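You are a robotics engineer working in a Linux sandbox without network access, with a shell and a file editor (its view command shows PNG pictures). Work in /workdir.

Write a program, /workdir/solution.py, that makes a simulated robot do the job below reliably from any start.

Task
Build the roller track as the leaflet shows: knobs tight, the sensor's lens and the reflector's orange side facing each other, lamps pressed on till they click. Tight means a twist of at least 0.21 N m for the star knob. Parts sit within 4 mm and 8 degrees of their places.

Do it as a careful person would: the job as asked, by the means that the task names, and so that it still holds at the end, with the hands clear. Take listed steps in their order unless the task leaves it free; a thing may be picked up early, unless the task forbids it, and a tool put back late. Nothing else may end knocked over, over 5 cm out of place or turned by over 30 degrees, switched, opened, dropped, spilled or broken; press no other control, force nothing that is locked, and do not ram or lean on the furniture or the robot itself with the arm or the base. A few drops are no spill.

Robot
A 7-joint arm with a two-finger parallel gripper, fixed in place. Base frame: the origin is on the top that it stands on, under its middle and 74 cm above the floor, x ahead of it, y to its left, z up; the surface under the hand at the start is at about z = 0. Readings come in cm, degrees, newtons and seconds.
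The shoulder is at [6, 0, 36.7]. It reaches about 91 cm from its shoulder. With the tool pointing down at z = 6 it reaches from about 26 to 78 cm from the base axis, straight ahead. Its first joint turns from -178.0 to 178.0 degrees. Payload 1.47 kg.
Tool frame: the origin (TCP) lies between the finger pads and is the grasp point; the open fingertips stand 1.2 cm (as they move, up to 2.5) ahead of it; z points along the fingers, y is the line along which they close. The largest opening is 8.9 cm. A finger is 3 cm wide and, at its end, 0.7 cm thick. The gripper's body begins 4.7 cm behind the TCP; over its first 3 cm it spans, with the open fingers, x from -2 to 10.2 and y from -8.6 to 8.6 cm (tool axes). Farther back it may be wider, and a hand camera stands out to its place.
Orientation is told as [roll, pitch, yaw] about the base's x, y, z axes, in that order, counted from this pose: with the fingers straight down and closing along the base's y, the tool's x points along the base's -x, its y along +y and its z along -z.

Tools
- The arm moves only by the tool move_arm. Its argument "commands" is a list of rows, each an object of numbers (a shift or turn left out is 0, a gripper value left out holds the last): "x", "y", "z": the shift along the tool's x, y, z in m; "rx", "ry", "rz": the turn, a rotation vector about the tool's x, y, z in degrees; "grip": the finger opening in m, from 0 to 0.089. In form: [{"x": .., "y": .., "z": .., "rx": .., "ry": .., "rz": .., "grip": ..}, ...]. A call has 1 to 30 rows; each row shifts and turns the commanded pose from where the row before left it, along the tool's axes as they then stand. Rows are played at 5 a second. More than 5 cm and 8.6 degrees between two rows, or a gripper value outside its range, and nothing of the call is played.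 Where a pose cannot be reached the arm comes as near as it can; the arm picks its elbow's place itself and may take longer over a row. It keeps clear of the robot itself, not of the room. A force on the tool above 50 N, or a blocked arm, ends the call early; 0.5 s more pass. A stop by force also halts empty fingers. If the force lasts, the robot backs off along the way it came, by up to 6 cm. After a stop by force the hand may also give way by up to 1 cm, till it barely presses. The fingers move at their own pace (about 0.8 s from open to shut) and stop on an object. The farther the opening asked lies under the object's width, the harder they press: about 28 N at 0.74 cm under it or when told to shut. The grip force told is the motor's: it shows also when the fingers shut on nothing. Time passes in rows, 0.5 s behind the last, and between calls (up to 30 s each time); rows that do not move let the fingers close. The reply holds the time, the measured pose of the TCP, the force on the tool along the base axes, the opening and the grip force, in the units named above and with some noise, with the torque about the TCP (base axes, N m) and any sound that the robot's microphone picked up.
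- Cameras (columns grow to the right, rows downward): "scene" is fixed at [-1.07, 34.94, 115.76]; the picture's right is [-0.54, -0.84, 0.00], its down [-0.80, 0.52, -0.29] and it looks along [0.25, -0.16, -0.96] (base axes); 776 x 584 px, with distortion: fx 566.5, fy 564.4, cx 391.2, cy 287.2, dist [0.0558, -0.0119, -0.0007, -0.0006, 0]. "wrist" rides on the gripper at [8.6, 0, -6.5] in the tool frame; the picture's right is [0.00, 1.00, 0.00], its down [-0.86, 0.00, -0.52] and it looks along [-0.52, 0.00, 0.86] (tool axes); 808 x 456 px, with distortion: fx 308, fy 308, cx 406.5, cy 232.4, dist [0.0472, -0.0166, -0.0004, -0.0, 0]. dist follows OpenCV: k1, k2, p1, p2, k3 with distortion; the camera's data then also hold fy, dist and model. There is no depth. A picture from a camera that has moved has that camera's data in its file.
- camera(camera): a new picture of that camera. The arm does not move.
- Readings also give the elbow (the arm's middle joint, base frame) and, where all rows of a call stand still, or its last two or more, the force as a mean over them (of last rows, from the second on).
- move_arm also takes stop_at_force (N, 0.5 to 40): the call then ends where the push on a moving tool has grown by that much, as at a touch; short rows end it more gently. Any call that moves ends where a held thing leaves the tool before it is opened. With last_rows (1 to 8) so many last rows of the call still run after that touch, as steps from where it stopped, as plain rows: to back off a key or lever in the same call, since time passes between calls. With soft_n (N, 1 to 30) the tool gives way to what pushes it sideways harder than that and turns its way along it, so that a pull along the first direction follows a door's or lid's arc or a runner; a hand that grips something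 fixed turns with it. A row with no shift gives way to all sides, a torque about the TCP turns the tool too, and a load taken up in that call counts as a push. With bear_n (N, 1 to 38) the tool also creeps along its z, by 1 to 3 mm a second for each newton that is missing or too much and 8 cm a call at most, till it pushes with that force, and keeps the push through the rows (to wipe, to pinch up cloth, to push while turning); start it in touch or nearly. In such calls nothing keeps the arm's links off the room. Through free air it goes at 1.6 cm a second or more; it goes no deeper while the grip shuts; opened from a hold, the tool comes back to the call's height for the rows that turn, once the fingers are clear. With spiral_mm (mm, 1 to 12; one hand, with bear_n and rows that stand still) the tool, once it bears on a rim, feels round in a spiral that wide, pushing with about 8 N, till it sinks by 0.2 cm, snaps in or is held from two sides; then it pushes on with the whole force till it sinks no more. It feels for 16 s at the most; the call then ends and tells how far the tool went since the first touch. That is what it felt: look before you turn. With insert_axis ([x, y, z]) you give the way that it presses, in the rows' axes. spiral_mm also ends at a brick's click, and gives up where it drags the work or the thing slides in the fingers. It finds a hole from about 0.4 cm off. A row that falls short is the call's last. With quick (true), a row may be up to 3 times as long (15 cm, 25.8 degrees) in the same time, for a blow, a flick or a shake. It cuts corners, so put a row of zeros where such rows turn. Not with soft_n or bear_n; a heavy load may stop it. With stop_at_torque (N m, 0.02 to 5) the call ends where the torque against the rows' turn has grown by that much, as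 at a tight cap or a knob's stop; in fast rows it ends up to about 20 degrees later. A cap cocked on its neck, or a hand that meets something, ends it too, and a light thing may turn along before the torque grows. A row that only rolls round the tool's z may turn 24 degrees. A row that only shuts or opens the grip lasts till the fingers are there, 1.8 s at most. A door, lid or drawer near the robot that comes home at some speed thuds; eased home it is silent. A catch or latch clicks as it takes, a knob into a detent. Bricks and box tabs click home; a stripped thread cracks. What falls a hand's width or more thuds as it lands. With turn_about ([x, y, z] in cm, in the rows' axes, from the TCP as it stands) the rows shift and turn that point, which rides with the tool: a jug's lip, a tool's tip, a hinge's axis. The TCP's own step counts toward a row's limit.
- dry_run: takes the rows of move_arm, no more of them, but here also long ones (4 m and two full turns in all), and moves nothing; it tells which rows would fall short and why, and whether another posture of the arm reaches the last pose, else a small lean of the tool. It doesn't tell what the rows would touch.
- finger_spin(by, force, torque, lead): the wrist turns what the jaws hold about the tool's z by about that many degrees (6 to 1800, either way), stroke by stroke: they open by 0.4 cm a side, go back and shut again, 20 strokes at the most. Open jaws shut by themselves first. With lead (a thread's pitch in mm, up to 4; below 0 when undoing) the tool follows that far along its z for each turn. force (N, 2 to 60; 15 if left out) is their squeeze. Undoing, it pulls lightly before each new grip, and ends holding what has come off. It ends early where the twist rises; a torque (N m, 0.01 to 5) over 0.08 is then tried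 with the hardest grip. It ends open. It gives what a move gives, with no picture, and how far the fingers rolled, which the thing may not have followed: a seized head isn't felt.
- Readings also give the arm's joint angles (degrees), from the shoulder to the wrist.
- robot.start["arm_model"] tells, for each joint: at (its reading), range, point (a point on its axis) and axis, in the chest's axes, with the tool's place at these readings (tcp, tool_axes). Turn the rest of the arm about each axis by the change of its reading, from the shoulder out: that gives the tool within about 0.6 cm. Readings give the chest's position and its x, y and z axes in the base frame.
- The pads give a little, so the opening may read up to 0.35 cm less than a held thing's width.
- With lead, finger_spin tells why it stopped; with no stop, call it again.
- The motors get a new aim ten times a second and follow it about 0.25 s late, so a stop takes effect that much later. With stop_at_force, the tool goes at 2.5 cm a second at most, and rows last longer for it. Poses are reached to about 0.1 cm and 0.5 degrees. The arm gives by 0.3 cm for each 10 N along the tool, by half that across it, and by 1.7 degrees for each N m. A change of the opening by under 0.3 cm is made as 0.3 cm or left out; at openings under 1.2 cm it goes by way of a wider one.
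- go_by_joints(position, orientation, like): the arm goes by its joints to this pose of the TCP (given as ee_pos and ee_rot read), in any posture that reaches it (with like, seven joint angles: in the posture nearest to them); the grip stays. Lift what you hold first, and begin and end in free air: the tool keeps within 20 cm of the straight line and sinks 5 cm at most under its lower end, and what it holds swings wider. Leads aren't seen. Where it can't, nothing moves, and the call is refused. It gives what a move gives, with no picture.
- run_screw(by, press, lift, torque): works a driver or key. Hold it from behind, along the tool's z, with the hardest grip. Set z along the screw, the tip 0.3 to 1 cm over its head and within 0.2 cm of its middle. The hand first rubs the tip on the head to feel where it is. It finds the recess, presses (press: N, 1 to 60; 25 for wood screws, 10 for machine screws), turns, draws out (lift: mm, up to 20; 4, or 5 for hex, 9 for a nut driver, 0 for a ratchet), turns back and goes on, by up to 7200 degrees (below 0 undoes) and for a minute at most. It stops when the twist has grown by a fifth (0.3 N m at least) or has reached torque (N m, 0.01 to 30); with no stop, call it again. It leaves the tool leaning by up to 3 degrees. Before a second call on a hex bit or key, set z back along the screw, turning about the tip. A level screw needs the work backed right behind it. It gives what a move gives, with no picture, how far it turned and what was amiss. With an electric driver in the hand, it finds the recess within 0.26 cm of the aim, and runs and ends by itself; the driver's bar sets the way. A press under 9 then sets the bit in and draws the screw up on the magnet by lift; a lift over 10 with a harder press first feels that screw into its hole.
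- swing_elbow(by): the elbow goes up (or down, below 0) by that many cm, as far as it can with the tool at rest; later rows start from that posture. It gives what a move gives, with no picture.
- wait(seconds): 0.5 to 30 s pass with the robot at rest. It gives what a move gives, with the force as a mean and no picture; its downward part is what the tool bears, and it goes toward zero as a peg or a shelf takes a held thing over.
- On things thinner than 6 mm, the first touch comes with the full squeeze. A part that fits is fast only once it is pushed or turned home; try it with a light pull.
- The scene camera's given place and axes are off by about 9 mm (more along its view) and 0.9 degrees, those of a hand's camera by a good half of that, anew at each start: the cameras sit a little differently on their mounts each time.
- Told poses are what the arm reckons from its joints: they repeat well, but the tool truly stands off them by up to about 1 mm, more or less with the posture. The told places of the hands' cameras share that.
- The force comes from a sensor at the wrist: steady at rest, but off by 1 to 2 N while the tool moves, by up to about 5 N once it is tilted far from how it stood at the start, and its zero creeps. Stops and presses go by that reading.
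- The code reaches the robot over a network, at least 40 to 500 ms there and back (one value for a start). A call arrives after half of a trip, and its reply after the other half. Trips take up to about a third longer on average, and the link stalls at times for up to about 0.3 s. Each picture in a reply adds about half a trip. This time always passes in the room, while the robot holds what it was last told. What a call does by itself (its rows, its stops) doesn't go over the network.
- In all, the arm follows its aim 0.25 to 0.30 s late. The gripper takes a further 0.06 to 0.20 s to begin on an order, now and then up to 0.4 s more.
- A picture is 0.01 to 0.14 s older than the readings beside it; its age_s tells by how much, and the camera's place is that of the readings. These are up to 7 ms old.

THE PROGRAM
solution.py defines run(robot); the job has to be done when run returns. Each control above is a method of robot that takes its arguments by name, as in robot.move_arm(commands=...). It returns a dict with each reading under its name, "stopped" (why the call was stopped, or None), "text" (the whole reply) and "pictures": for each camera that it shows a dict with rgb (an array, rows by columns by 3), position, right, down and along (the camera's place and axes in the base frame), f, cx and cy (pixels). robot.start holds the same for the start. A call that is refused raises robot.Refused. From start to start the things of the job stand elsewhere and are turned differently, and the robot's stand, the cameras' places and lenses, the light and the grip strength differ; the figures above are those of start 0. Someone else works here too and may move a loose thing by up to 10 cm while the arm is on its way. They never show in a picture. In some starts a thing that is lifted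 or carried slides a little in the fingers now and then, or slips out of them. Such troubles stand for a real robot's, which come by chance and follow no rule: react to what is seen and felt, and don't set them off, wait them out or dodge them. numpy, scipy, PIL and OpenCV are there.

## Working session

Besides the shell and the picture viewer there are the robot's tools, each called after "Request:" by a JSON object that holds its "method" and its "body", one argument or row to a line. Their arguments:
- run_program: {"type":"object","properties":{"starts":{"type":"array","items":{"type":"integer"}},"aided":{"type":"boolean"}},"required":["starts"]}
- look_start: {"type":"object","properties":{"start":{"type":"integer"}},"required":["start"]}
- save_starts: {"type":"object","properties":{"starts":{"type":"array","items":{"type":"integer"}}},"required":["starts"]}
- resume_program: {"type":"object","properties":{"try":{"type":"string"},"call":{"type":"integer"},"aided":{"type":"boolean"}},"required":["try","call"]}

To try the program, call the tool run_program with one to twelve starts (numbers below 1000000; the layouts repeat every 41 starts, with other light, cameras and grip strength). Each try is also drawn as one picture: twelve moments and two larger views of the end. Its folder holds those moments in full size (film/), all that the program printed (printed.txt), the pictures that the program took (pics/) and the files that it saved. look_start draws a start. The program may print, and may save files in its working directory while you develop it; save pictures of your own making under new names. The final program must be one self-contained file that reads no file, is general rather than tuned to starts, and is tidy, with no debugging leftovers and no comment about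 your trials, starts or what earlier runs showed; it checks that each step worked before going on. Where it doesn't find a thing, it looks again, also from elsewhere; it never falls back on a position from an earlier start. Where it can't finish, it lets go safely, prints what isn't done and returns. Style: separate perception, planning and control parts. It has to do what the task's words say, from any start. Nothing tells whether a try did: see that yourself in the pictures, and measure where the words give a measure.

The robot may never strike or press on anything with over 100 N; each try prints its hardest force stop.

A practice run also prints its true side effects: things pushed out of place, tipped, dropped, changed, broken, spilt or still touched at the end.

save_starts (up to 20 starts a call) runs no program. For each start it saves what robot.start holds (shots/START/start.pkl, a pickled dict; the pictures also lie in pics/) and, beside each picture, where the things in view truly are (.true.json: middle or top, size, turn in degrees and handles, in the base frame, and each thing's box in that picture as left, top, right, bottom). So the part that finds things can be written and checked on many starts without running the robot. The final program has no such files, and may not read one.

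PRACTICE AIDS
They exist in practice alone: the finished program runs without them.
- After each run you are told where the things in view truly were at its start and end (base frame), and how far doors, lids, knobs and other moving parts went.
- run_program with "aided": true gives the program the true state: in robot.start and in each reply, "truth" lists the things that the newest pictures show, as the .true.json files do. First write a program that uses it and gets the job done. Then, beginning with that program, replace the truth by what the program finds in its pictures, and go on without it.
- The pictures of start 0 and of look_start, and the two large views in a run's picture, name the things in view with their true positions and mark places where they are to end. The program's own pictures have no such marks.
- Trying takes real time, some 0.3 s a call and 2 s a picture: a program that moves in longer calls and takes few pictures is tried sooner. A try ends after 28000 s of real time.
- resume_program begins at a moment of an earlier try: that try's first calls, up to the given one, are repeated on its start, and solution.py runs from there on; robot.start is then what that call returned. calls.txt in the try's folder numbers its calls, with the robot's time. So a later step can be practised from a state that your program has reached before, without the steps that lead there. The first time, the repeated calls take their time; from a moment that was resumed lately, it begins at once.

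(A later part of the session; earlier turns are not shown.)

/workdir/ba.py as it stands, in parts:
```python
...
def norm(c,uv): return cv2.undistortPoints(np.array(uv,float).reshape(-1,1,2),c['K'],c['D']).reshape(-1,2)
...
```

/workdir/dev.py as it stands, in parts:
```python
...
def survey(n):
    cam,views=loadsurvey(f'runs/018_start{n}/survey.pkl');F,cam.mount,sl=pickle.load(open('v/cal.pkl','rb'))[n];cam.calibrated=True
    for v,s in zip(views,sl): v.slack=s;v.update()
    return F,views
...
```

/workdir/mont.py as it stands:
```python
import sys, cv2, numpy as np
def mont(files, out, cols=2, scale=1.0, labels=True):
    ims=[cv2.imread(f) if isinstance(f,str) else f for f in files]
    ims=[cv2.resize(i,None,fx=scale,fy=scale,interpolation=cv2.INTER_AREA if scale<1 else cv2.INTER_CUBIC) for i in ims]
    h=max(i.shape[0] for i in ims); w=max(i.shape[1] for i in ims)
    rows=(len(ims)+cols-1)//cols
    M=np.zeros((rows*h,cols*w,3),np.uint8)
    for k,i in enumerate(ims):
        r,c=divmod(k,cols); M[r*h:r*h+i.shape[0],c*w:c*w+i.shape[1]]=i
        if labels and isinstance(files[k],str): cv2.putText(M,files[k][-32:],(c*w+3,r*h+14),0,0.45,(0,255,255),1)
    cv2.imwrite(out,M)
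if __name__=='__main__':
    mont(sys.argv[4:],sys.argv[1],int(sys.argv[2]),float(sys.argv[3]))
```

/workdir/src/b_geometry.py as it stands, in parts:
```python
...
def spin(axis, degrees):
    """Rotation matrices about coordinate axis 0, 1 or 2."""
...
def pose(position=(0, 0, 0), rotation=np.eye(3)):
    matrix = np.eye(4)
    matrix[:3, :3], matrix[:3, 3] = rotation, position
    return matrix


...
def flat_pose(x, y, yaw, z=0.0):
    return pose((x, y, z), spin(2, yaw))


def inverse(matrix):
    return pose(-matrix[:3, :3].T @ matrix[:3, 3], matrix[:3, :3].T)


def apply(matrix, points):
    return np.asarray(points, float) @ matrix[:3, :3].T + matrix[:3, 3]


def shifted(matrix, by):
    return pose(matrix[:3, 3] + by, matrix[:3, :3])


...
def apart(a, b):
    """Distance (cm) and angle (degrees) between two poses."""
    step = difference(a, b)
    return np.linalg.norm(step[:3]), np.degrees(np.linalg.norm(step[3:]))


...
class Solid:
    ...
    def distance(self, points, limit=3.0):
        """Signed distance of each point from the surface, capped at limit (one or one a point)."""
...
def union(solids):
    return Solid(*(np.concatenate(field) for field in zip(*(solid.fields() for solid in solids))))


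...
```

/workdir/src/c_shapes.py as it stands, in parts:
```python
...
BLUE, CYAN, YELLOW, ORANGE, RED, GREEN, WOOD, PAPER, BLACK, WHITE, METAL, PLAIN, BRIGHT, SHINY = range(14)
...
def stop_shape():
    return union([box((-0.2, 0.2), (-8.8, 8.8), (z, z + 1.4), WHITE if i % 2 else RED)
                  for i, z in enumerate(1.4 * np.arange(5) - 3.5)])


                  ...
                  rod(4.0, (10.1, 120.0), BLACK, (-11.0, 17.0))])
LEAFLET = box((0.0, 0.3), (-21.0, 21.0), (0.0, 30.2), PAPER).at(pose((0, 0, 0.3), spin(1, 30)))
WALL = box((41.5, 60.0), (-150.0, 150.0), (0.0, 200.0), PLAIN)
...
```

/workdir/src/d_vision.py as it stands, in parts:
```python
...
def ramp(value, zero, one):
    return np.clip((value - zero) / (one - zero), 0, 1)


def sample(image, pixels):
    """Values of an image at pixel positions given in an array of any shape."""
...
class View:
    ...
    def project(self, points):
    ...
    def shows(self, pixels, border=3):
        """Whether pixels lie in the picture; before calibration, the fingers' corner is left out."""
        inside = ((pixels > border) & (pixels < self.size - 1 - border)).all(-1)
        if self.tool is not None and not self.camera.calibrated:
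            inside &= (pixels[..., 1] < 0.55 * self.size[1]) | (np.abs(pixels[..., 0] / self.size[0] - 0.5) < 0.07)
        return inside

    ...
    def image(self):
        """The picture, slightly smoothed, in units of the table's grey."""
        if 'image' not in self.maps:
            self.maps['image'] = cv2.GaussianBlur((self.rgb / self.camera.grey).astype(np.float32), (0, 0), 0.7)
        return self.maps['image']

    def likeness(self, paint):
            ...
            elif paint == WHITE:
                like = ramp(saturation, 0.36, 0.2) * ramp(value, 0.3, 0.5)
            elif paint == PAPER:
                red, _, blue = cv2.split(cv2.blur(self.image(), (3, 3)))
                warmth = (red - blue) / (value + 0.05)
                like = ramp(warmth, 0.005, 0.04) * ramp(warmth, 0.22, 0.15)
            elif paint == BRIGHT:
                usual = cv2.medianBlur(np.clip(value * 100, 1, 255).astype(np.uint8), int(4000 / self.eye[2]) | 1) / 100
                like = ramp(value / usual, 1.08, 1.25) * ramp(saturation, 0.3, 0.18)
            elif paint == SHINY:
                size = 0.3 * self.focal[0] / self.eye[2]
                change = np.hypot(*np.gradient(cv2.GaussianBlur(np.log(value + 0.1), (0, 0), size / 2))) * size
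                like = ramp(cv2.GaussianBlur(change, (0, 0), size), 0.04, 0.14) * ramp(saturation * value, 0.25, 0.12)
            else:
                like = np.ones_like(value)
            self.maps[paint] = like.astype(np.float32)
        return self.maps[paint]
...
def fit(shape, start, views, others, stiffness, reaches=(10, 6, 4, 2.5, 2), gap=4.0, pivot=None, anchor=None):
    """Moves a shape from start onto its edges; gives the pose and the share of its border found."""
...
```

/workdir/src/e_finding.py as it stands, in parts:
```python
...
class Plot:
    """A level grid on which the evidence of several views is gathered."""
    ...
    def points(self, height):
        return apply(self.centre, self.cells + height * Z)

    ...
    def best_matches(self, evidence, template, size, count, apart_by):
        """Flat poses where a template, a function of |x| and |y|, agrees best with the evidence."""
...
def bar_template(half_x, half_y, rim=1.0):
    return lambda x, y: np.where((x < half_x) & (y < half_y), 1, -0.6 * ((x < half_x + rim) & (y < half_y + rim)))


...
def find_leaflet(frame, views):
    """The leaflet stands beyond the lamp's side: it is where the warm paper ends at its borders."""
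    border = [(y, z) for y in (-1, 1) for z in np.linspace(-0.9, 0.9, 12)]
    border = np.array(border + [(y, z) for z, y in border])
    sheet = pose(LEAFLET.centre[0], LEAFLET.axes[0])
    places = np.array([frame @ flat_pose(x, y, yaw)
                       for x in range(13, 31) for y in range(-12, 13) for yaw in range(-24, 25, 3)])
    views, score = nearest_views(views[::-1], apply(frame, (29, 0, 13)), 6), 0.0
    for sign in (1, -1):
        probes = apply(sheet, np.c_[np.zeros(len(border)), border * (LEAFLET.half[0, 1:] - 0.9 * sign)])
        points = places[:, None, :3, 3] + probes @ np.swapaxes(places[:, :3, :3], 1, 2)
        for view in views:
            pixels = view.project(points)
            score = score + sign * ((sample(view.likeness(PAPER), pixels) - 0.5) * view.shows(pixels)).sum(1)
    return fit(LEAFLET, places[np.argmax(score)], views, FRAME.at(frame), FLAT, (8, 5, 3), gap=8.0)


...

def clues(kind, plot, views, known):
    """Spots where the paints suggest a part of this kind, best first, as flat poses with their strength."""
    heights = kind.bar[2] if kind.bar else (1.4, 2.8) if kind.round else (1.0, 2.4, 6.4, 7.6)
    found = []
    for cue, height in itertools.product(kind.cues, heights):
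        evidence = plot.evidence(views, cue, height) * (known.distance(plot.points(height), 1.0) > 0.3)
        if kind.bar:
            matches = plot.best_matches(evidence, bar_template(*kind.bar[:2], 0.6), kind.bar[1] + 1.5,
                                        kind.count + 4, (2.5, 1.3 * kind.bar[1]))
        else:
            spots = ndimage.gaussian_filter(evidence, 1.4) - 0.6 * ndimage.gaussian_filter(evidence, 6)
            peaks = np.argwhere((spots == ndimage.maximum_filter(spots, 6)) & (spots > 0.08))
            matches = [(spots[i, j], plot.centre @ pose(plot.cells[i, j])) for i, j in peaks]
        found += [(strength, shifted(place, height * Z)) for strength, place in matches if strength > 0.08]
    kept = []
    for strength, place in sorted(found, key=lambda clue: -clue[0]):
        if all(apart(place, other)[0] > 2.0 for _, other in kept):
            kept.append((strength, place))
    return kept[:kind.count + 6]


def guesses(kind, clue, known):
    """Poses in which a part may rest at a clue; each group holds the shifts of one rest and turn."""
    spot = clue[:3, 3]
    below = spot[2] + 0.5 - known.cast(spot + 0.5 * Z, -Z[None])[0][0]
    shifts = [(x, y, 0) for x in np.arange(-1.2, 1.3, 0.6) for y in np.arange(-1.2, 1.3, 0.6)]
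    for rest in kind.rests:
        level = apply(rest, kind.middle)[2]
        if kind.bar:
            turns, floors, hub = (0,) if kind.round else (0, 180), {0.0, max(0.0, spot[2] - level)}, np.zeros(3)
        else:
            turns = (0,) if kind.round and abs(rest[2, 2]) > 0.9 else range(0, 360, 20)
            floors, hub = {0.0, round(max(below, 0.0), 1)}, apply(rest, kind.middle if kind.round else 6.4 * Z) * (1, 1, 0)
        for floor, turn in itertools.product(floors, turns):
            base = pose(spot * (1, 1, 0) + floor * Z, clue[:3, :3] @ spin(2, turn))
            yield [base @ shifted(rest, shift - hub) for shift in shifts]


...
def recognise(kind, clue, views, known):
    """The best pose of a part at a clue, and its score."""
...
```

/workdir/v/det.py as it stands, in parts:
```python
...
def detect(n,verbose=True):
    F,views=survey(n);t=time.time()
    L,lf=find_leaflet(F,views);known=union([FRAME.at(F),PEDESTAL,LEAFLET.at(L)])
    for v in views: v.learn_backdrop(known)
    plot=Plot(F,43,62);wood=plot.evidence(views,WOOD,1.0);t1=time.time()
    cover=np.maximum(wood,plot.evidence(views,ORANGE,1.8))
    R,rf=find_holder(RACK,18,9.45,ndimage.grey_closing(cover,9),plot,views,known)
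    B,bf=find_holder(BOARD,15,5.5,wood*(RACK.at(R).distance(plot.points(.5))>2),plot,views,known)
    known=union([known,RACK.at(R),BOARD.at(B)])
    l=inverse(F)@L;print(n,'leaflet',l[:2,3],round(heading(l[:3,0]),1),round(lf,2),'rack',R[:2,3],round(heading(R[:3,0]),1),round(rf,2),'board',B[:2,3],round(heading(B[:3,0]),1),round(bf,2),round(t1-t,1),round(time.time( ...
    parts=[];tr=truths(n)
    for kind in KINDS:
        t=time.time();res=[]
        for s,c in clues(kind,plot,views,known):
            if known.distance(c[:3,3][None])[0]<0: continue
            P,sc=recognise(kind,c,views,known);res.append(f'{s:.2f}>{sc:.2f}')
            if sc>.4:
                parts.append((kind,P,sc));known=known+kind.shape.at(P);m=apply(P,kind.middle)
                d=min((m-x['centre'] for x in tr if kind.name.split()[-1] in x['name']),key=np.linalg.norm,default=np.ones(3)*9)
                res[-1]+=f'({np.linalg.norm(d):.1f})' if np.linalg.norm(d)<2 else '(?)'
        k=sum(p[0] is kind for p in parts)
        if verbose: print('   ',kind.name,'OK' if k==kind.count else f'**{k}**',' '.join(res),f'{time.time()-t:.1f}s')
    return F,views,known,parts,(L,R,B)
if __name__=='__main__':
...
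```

View /workdir/v/m.png

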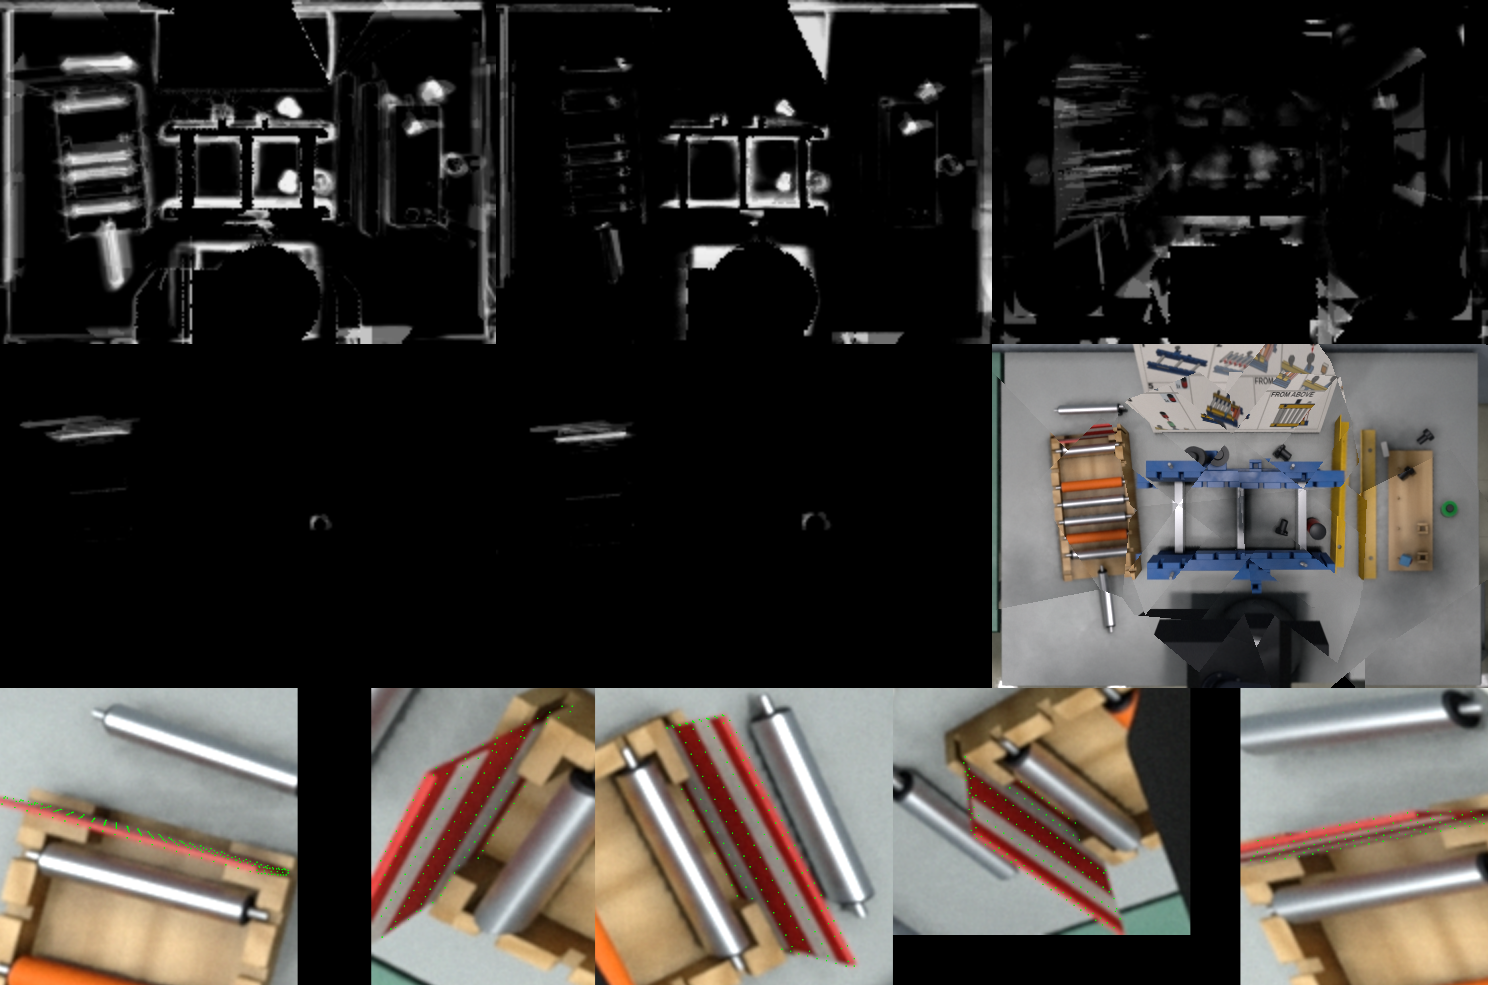

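```bash
cd /workdir && cat > v/t.py <<'E'
from dev import *
for n,S in ((22,flat_pose(52.1,42,5,4.3)),(28,flat_pose(60.8,45.3,-2,4.3)),(5,flat_pose(62,51.1,2,4.3))):
  F,views=survey(n)
  for v in views:
    e=apply(inverse(S),v.eye)
    if abs(e[0])/e[2]<.5 or not v.shows(v.project(S[:3,3]),20): continue
    zs=np.arange(-3.6,4.2,.05);P=apply(S,np.stack(np.meshgrid([.2*np.sign(e[0])],np.arange(-4,4,.3),zs,indexing='ij'),-1)[0])
    c=sample(v.image(),v.project(P)).mean(0);r=(c[:,0]-c[:,1]);r=r>(np.percentile(r,80)+np.percentile(r,15))/2
    print(n,e.round(0),zs[1:][r[1:]!=r[:-1]])
E
./py v/t.py
```

```text
22 [-24. -43.  27.] [-0.95  1.05  2.55  3.95]
22 [-28.  16.  44.] [-0.95  1.05  2.55]
28 [-27. -46.  28.] [-2.75 -2.7  -0.7   1.3   2.8 ]
28 [-42.  10.  44.] [-3.15 -2.5  -0.8   1.3   2.75  4.1 ]
5 [-29. -43.  27.] [-3.2  -3.   -1.1   1.    2.45  3.85]
5 [-40.   6.  43.] [-3.45 -2.85 -1.15  1.    2.4   3.8 ]
```

```bash
cd /workdir && python3 - <<'E'
s=open('src/c_shapes.py').read()
s=s.replace('''    return union([box((-0.2, 0.2), (-8.8, 8.8), (z, z + 1.4), WHITE if i % 2 else RED)
                  for i, z in enumerate(1.4 * np.arange(5) - 3.5)])''','''    stripes = (-3.5, -2.45, -1.05, 1.05, 2.45, 3.5)
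    return union([box((-0.2, 0.2), (-8.8, 8.8), stripes[i:i + 2], WHITE if i % 2 else RED) for i in range(5)])''')
s=s.replace("LEAFLET = box((0.0, 0.3), (-21.0, 21.0), (0.0, 30.2), PAPER).at(pose((0, 0, 0.3), spin(1, 30)))","LEAFLET = (box((0.0, 0.3), (-21.0, 21.0), (0.0, 30.2), PAPER).at(pose((0, 0, 0.3), spin(1, 30)))\n           + box((0.5, 17.0), (-21.0, 21.0), (0.0, 0.4), BLACK))")
open('src/c_shapes.py','w').write(s)
s=open('src/d_vision.py').read()
s=s.replace("like = ramp(value / usual, 1.08, 1.25)","like = ramp(value / np.maximum(usual, 0.95 * np.median(value)), 1.08, 1.25)")
open('src/d_vision.py','w').write(s)
s=open('src/e_finding.py').read()
s=s.replace("return fit(LEAFLET, places","return fit(LEAFLET[:1], places")
i=s.index('def clues(');j=s.index('def guesses(')
s=s[:i]+'''def clues(kind, plot, views, known):
    """Spots where the paints suggest a part of this kind, as flat poses, the likeliest first."""
    heights = kind.bar[2] if kind.bar else (1.4, 2.8) if kind.round else (1.0, 2.4, 6.4, 7.6)
    kept = []
    for cue in kind.cues:
        found = []
        for height in heights:
            evidence = plot.evidence(views, cue, height) * (known.distance(plot.points(height), 1.0) > 0.4)
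            if kind.bar:
                matches = plot.best_matches(evidence, bar_template(*kind.bar[:2], 0.6), kind.bar[1] + 1.5,
                                            kind.count + 8, (2.5, 1.3 * kind.bar[1]))
            else:
                spots = ndimage.gaussian_filter(evidence, 1.8) - 0.8 * ndimage.gaussian_filter(evidence, 5)
                peaks = np.argwhere((spots == ndimage.maximum_filter(spots, 5)) & (spots > 0.05))
                matches = [(2 * spots[i, j], plot.centre @ pose(plot.cells[i, j])) for i, j in peaks]
            found += [(strength, shifted(place, height * Z)) for strength, place in matches if strength > 0.12]
        for _, place in sorted(found, key=lambda clue: -clue[0]):
            if all(apart(place, other)[0] > 1.8 for other in kept):
                kept.append(place)
                yield place


'''+s[j:]
s+='''

def find_parts(kind, wanted, plot, views, known):
    """Up to so many poses of parts of a kind that the views show beside the known things."""
    sure, unsure = [], []
    for clue in itertools.islice(clues(kind, plot, views, known), 2 * wanted + 14):
        if known.distance(clue[None, :3, 3])[0] > 0:
            place, score = recognise(kind, clue, views, known)
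            if score > 0.6:
                sure.append((place, score))
                known = known + kind.shape.at(place)
            elif score > 0.35:
                unsure.append((place, score))
        if len(sure) == wanted:
            break
    for place, score in sorted(unsure, key=lambda found: -found[1]):
        if len(sure) < wanted and np.mean(known.distance(apply(place, kind.points), 0.5) < 0.1) < 0.25:
            sure.append((place, score))
            known = known + kind.shape.at(place)
    return sure
'''
open('src/e_finding.py','w').write(s)
s=open('v/det.py').read()
i=s.index("        for s,c in clues");j=s.index("        k=sum(")
s=s[:i]+'''        for P,sc in find_parts(kind,kind.count,plot,views,known):
                parts.append((kind,P,sc));known=known+kind.shape.at(P);m=apply(P,kind.middle)
                d=min((m-x['centre'] for x in tr if kind.name.split()[-1] in x['name']),key=np.linalg.norm,default=np.ones(3)*9)
                res.append(f'{sc:.2f}'+(f'({np.linalg.norm(d):.1f})' if np.linalg.norm(d)<2 else '(?)'))
'''+s[j:]
s=s.replace("Plot(F,43,62)","Plot(F,40,58)").replace("if verbose: print('   ',kind.name,'OK' if k==kind.count else f'**{k}**',' '.join(res),f'{time.time()-t:.1f}s')","print('|',kind.name[:6],'' if k==kind.count else f'**{k}**',' '.join(res).replace('0.','.'),end=' ')").replace("    return F,views,known","    print(f'{time.time()-t1:.0f}s')\n    return F,views,known")
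open('v/det.py','w').write(s)
E
cat > v/all.sh <<'E'
./py $1 1 3 4 5 6 8 > v/o1 2>&1 & ./py $1 9 12 19 22 26 28 > v/o2 2>&1; wait; cat v/o1 v/o2
E
time bash v/all.sh v/det.py
```

```text
1 leaflet [19.24  0.5 ] 1.3 0.74 rack [35.91 45.46] 2.8 0.66 board [ 38.07 -33.37] -2.0 0.89 1.3 0.9
| guide   .91(.1) .82(.1) | brake   .69(.1) .90(.1) | end st  .67(.4) | steel   .83(.1) .84(.1) .84(.2) .86(.2) .77(.1) .84(.1) | green   .80(?) | sensor  .85(.0) | red la  .61(?) | reflec **0**  | star k  .87(.2) .81(?) .85(.1) .80(.1) 29s
3 leaflet [18.34  1.64] 3.2 0.85 rack [32.25 41.05] 2.8 0.72 board [ 34.11 -38.46] -179.9 0.97 1.0 0.9
| guide   .82(.1) .83(.1) | brake   .65(.0) .78(.1) | end st  .56(.2) | steel   .76(.1) .72(.0) .79(.0) .79(.1) .73(.1) .79(.2) | green   .84(?) | sensor  .85(.1) | red la  .79(?) | reflec  .65(.1) | star k  .87(.2) .84(.1) .78(.1) .86(?) 29s
4 leaflet [21.72 -0.01] -0.0 0.73 rack [51.65 12.27] -44.2 0.64 board [  1.47 -47.87] 132.9 0.95 1.1 0.9
| guide   .87(.1) .84(.1) | brake   .86(.1) .71(.1) | end st  .63(.1) | steel   .77(.1) .78(.1) .76(.1) .85(.1) .75(.1) .84(.1) | green   .43(?) | sensor  .86(.1) | red la  .87(?) | reflec **0**  | star k  .93(.1) .86(.1) .72(?) .83(.1) 30s
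5 leaflet [21.93  0.42] -0.3 0.78 rack [45.09 50.37] 2.3 0.79 board [ 36.06 -27.6 ] -178.7 0.92 1.1 0.9
| guide   .82(.0) .87(.1) | brake   .72(.2) .69(.2) | end st  .64(.2) | steel  **5** .73(.2) .83(.1) .74(.1) .74(.2) .49(1.3) | green   .60(?) | sensor  .82(.0) | red la  .73(?) | reflec **0**  | star k  .77(?) .83(.2) .81(.2) .78(.1) 33s
6 leaflet [21.69  0.03] -0.0 0.78 rack [42.76 52.01] 2.2 0.74 board [ 33.47 -26.96] -179.6 0.94 1.1 0.9
| guide   .85(.0) .79(.1) | brake   .88(.1) .73(.2) | end st  .60(.2) | steel   .72(.2) .78(.2) .72(.2) .78(.2) .80(.1) .75(.2) | green   .53(?) | sensor  .89(.3) | red la  .75(?) | reflec **0**  | star k  .76(?) .80(.2) .88(.2) .83(.1) 31s
8 leaflet [19.17  3.  ] 0.8 0.74 rack [35.44 56.14] -2.0 0.67 board [ 34.02 -23.49] 0.0 0.96 1.2 1.0
| guide   .81(.1) .89(.1) | brake   .68(.0) .67(.0) | end st  .65(.0) | steel   .82(.1) .78(.0) .84(.1) .81(.0) .77(.1) .76(.0) | green   .85(?) | sensor  .78(.0) | red la  .84(?) | reflec  .64(.0) | star k  .86(.2) .79(.1) .90(.1) .88(?) 12s
9 leaflet [21.73  0.04] 0.0 0.73 rack [32.83 47.72] 11.6 0.78 board [ 35.52 -34.7 ] 1.0 0.92 1.3 0.9
| guide   .80(.1) .78(.1) | brake   .80(.1) .67(.1) | end st  .64(.3) | steel   .78(.1) .76(.2) .85(.2) .71(.1) .73(.1) .40(?) | green   .76(?) | sensor  .76(.1) | red la  .73(?) | reflec **0**  | star k  .86(.1) .84(?) .85(.1) .82(.1) 34s
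12 leaflet [19.59 -0.09] -3.9 0.71 rack [37.86 53.23] 3.9 0.71 board [ 34.04 -28.49] 0.0 0.87 1.2 0.9
| guide   .90(.1) .82(.1) | brake   .69(.1) .65(.0) | end st  .75(.1) | steel   .76(.1) .79(.1) .79(.0) .72(.1) .81(.2) .70(.1) | green   .40(?) | sensor  .87(.1) | red la  .88(?) | reflec  .58(.1) | star k  .79(.1) .87(.1) .85(?) .85(.1) 34s
19 leaflet [17.15  2.34] -9.3 0.79 rack [34.93 43.53] -0.1 0.71 board [ 33.91 -32.4 ] 179.0 0.95 1.1 0.9
| guide   .76(.1) .81(.1) | brake   .75(.1) .43(.2) | end st  .59(.1) | steel   .69(.1) .83(.1) .70(.1) .70(.2) .73(.1) .85(.1) | green   .73(?) | sensor  .73(.2) | red la  .84(?) | reflec  .65(.0) | star k  .83(.1) .79(?) .68(.1) .65(.1) 23s
22 leaflet [21.28  0.96] 0.1 0.74 rack [35.34 40.49] 5.2 0.66 board [ 33.94 -38.5 ] 0.1 0.94 1.2 1.0
| guide   .78(.1) .81(.1) | brake   .68(.1) .68(.0) | end st  .50(.2) | steel   .68(.1) .78(.1) .74(.1) .63(.0) .75(.1) .78(.1) | green   .77(?) | sensor  .54(?) | red la  .57(?) | reflec **0**  | star k  .69(.2) .79(.1) .83(.0) .65(.2) 44s
26 leaflet [21.73  0.04] -0.0 0.79 rack [39.66 55.21] 13.3 0.61 board [ 28.29 -30.48] -174.2 0.86 1.1 0.9
| guide   .86(.1) .83(.1) | brake   .80(.1) .68(.0) | end st  .65(.2) | steel   .67(.8) .70(.1) .78(.0) .77(.1) .84(.1) .57(.5) | green   .54(?) | sensor  .66(.1) | red la  .80(?) | reflec  .57(?) | star k  .80(.1) .74(.0) .84(.0) .87(.1) 33s
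28 leaflet [21.1   1.52] -0.3 0.67 rack [44.12 46.18] -2.6 0.66 board [ 35.92 -33.65] 1.3 0.93 1.0 0.9
| guide   .78(.1) .85(.1) | brake   .63(.2) .82(.1) | end st  .46(.2) | steel   .77(.1) .77(.1) .68(.1) .67(.2) .70(.1) .67(.1) | green   .84(?) | sensor  .73(.2) | red la  .77(?) | reflec  .58(.1) | star k  .75(.1) .81(?) .79(.1) .77(.2) 31s
real	3m26.304s
user	6m2.843s
sys	0m12.274s
```

```bash
cd /workdir && ls && wc -l src/*.py
```

```text
__pycache__
ba.py
dev.py
ex.py
geo0.py
he0.npy
kin.py
m0.py
m1.py
mont.py
pfit.py
pics
poses0.pkl
py
rect.py
runs
shots
solution.py
src
start0
t.py
v
xp.py
   14 src/a_head.py
  247 src/b_geometry.py
  172 src/c_shapes.py
  291 src/d_vision.py
  226 src/e_finding.py
  136 src/f_kinematics.py
  116 src/g_routes.py
   80 src/k_arm.py
 1282 total
```

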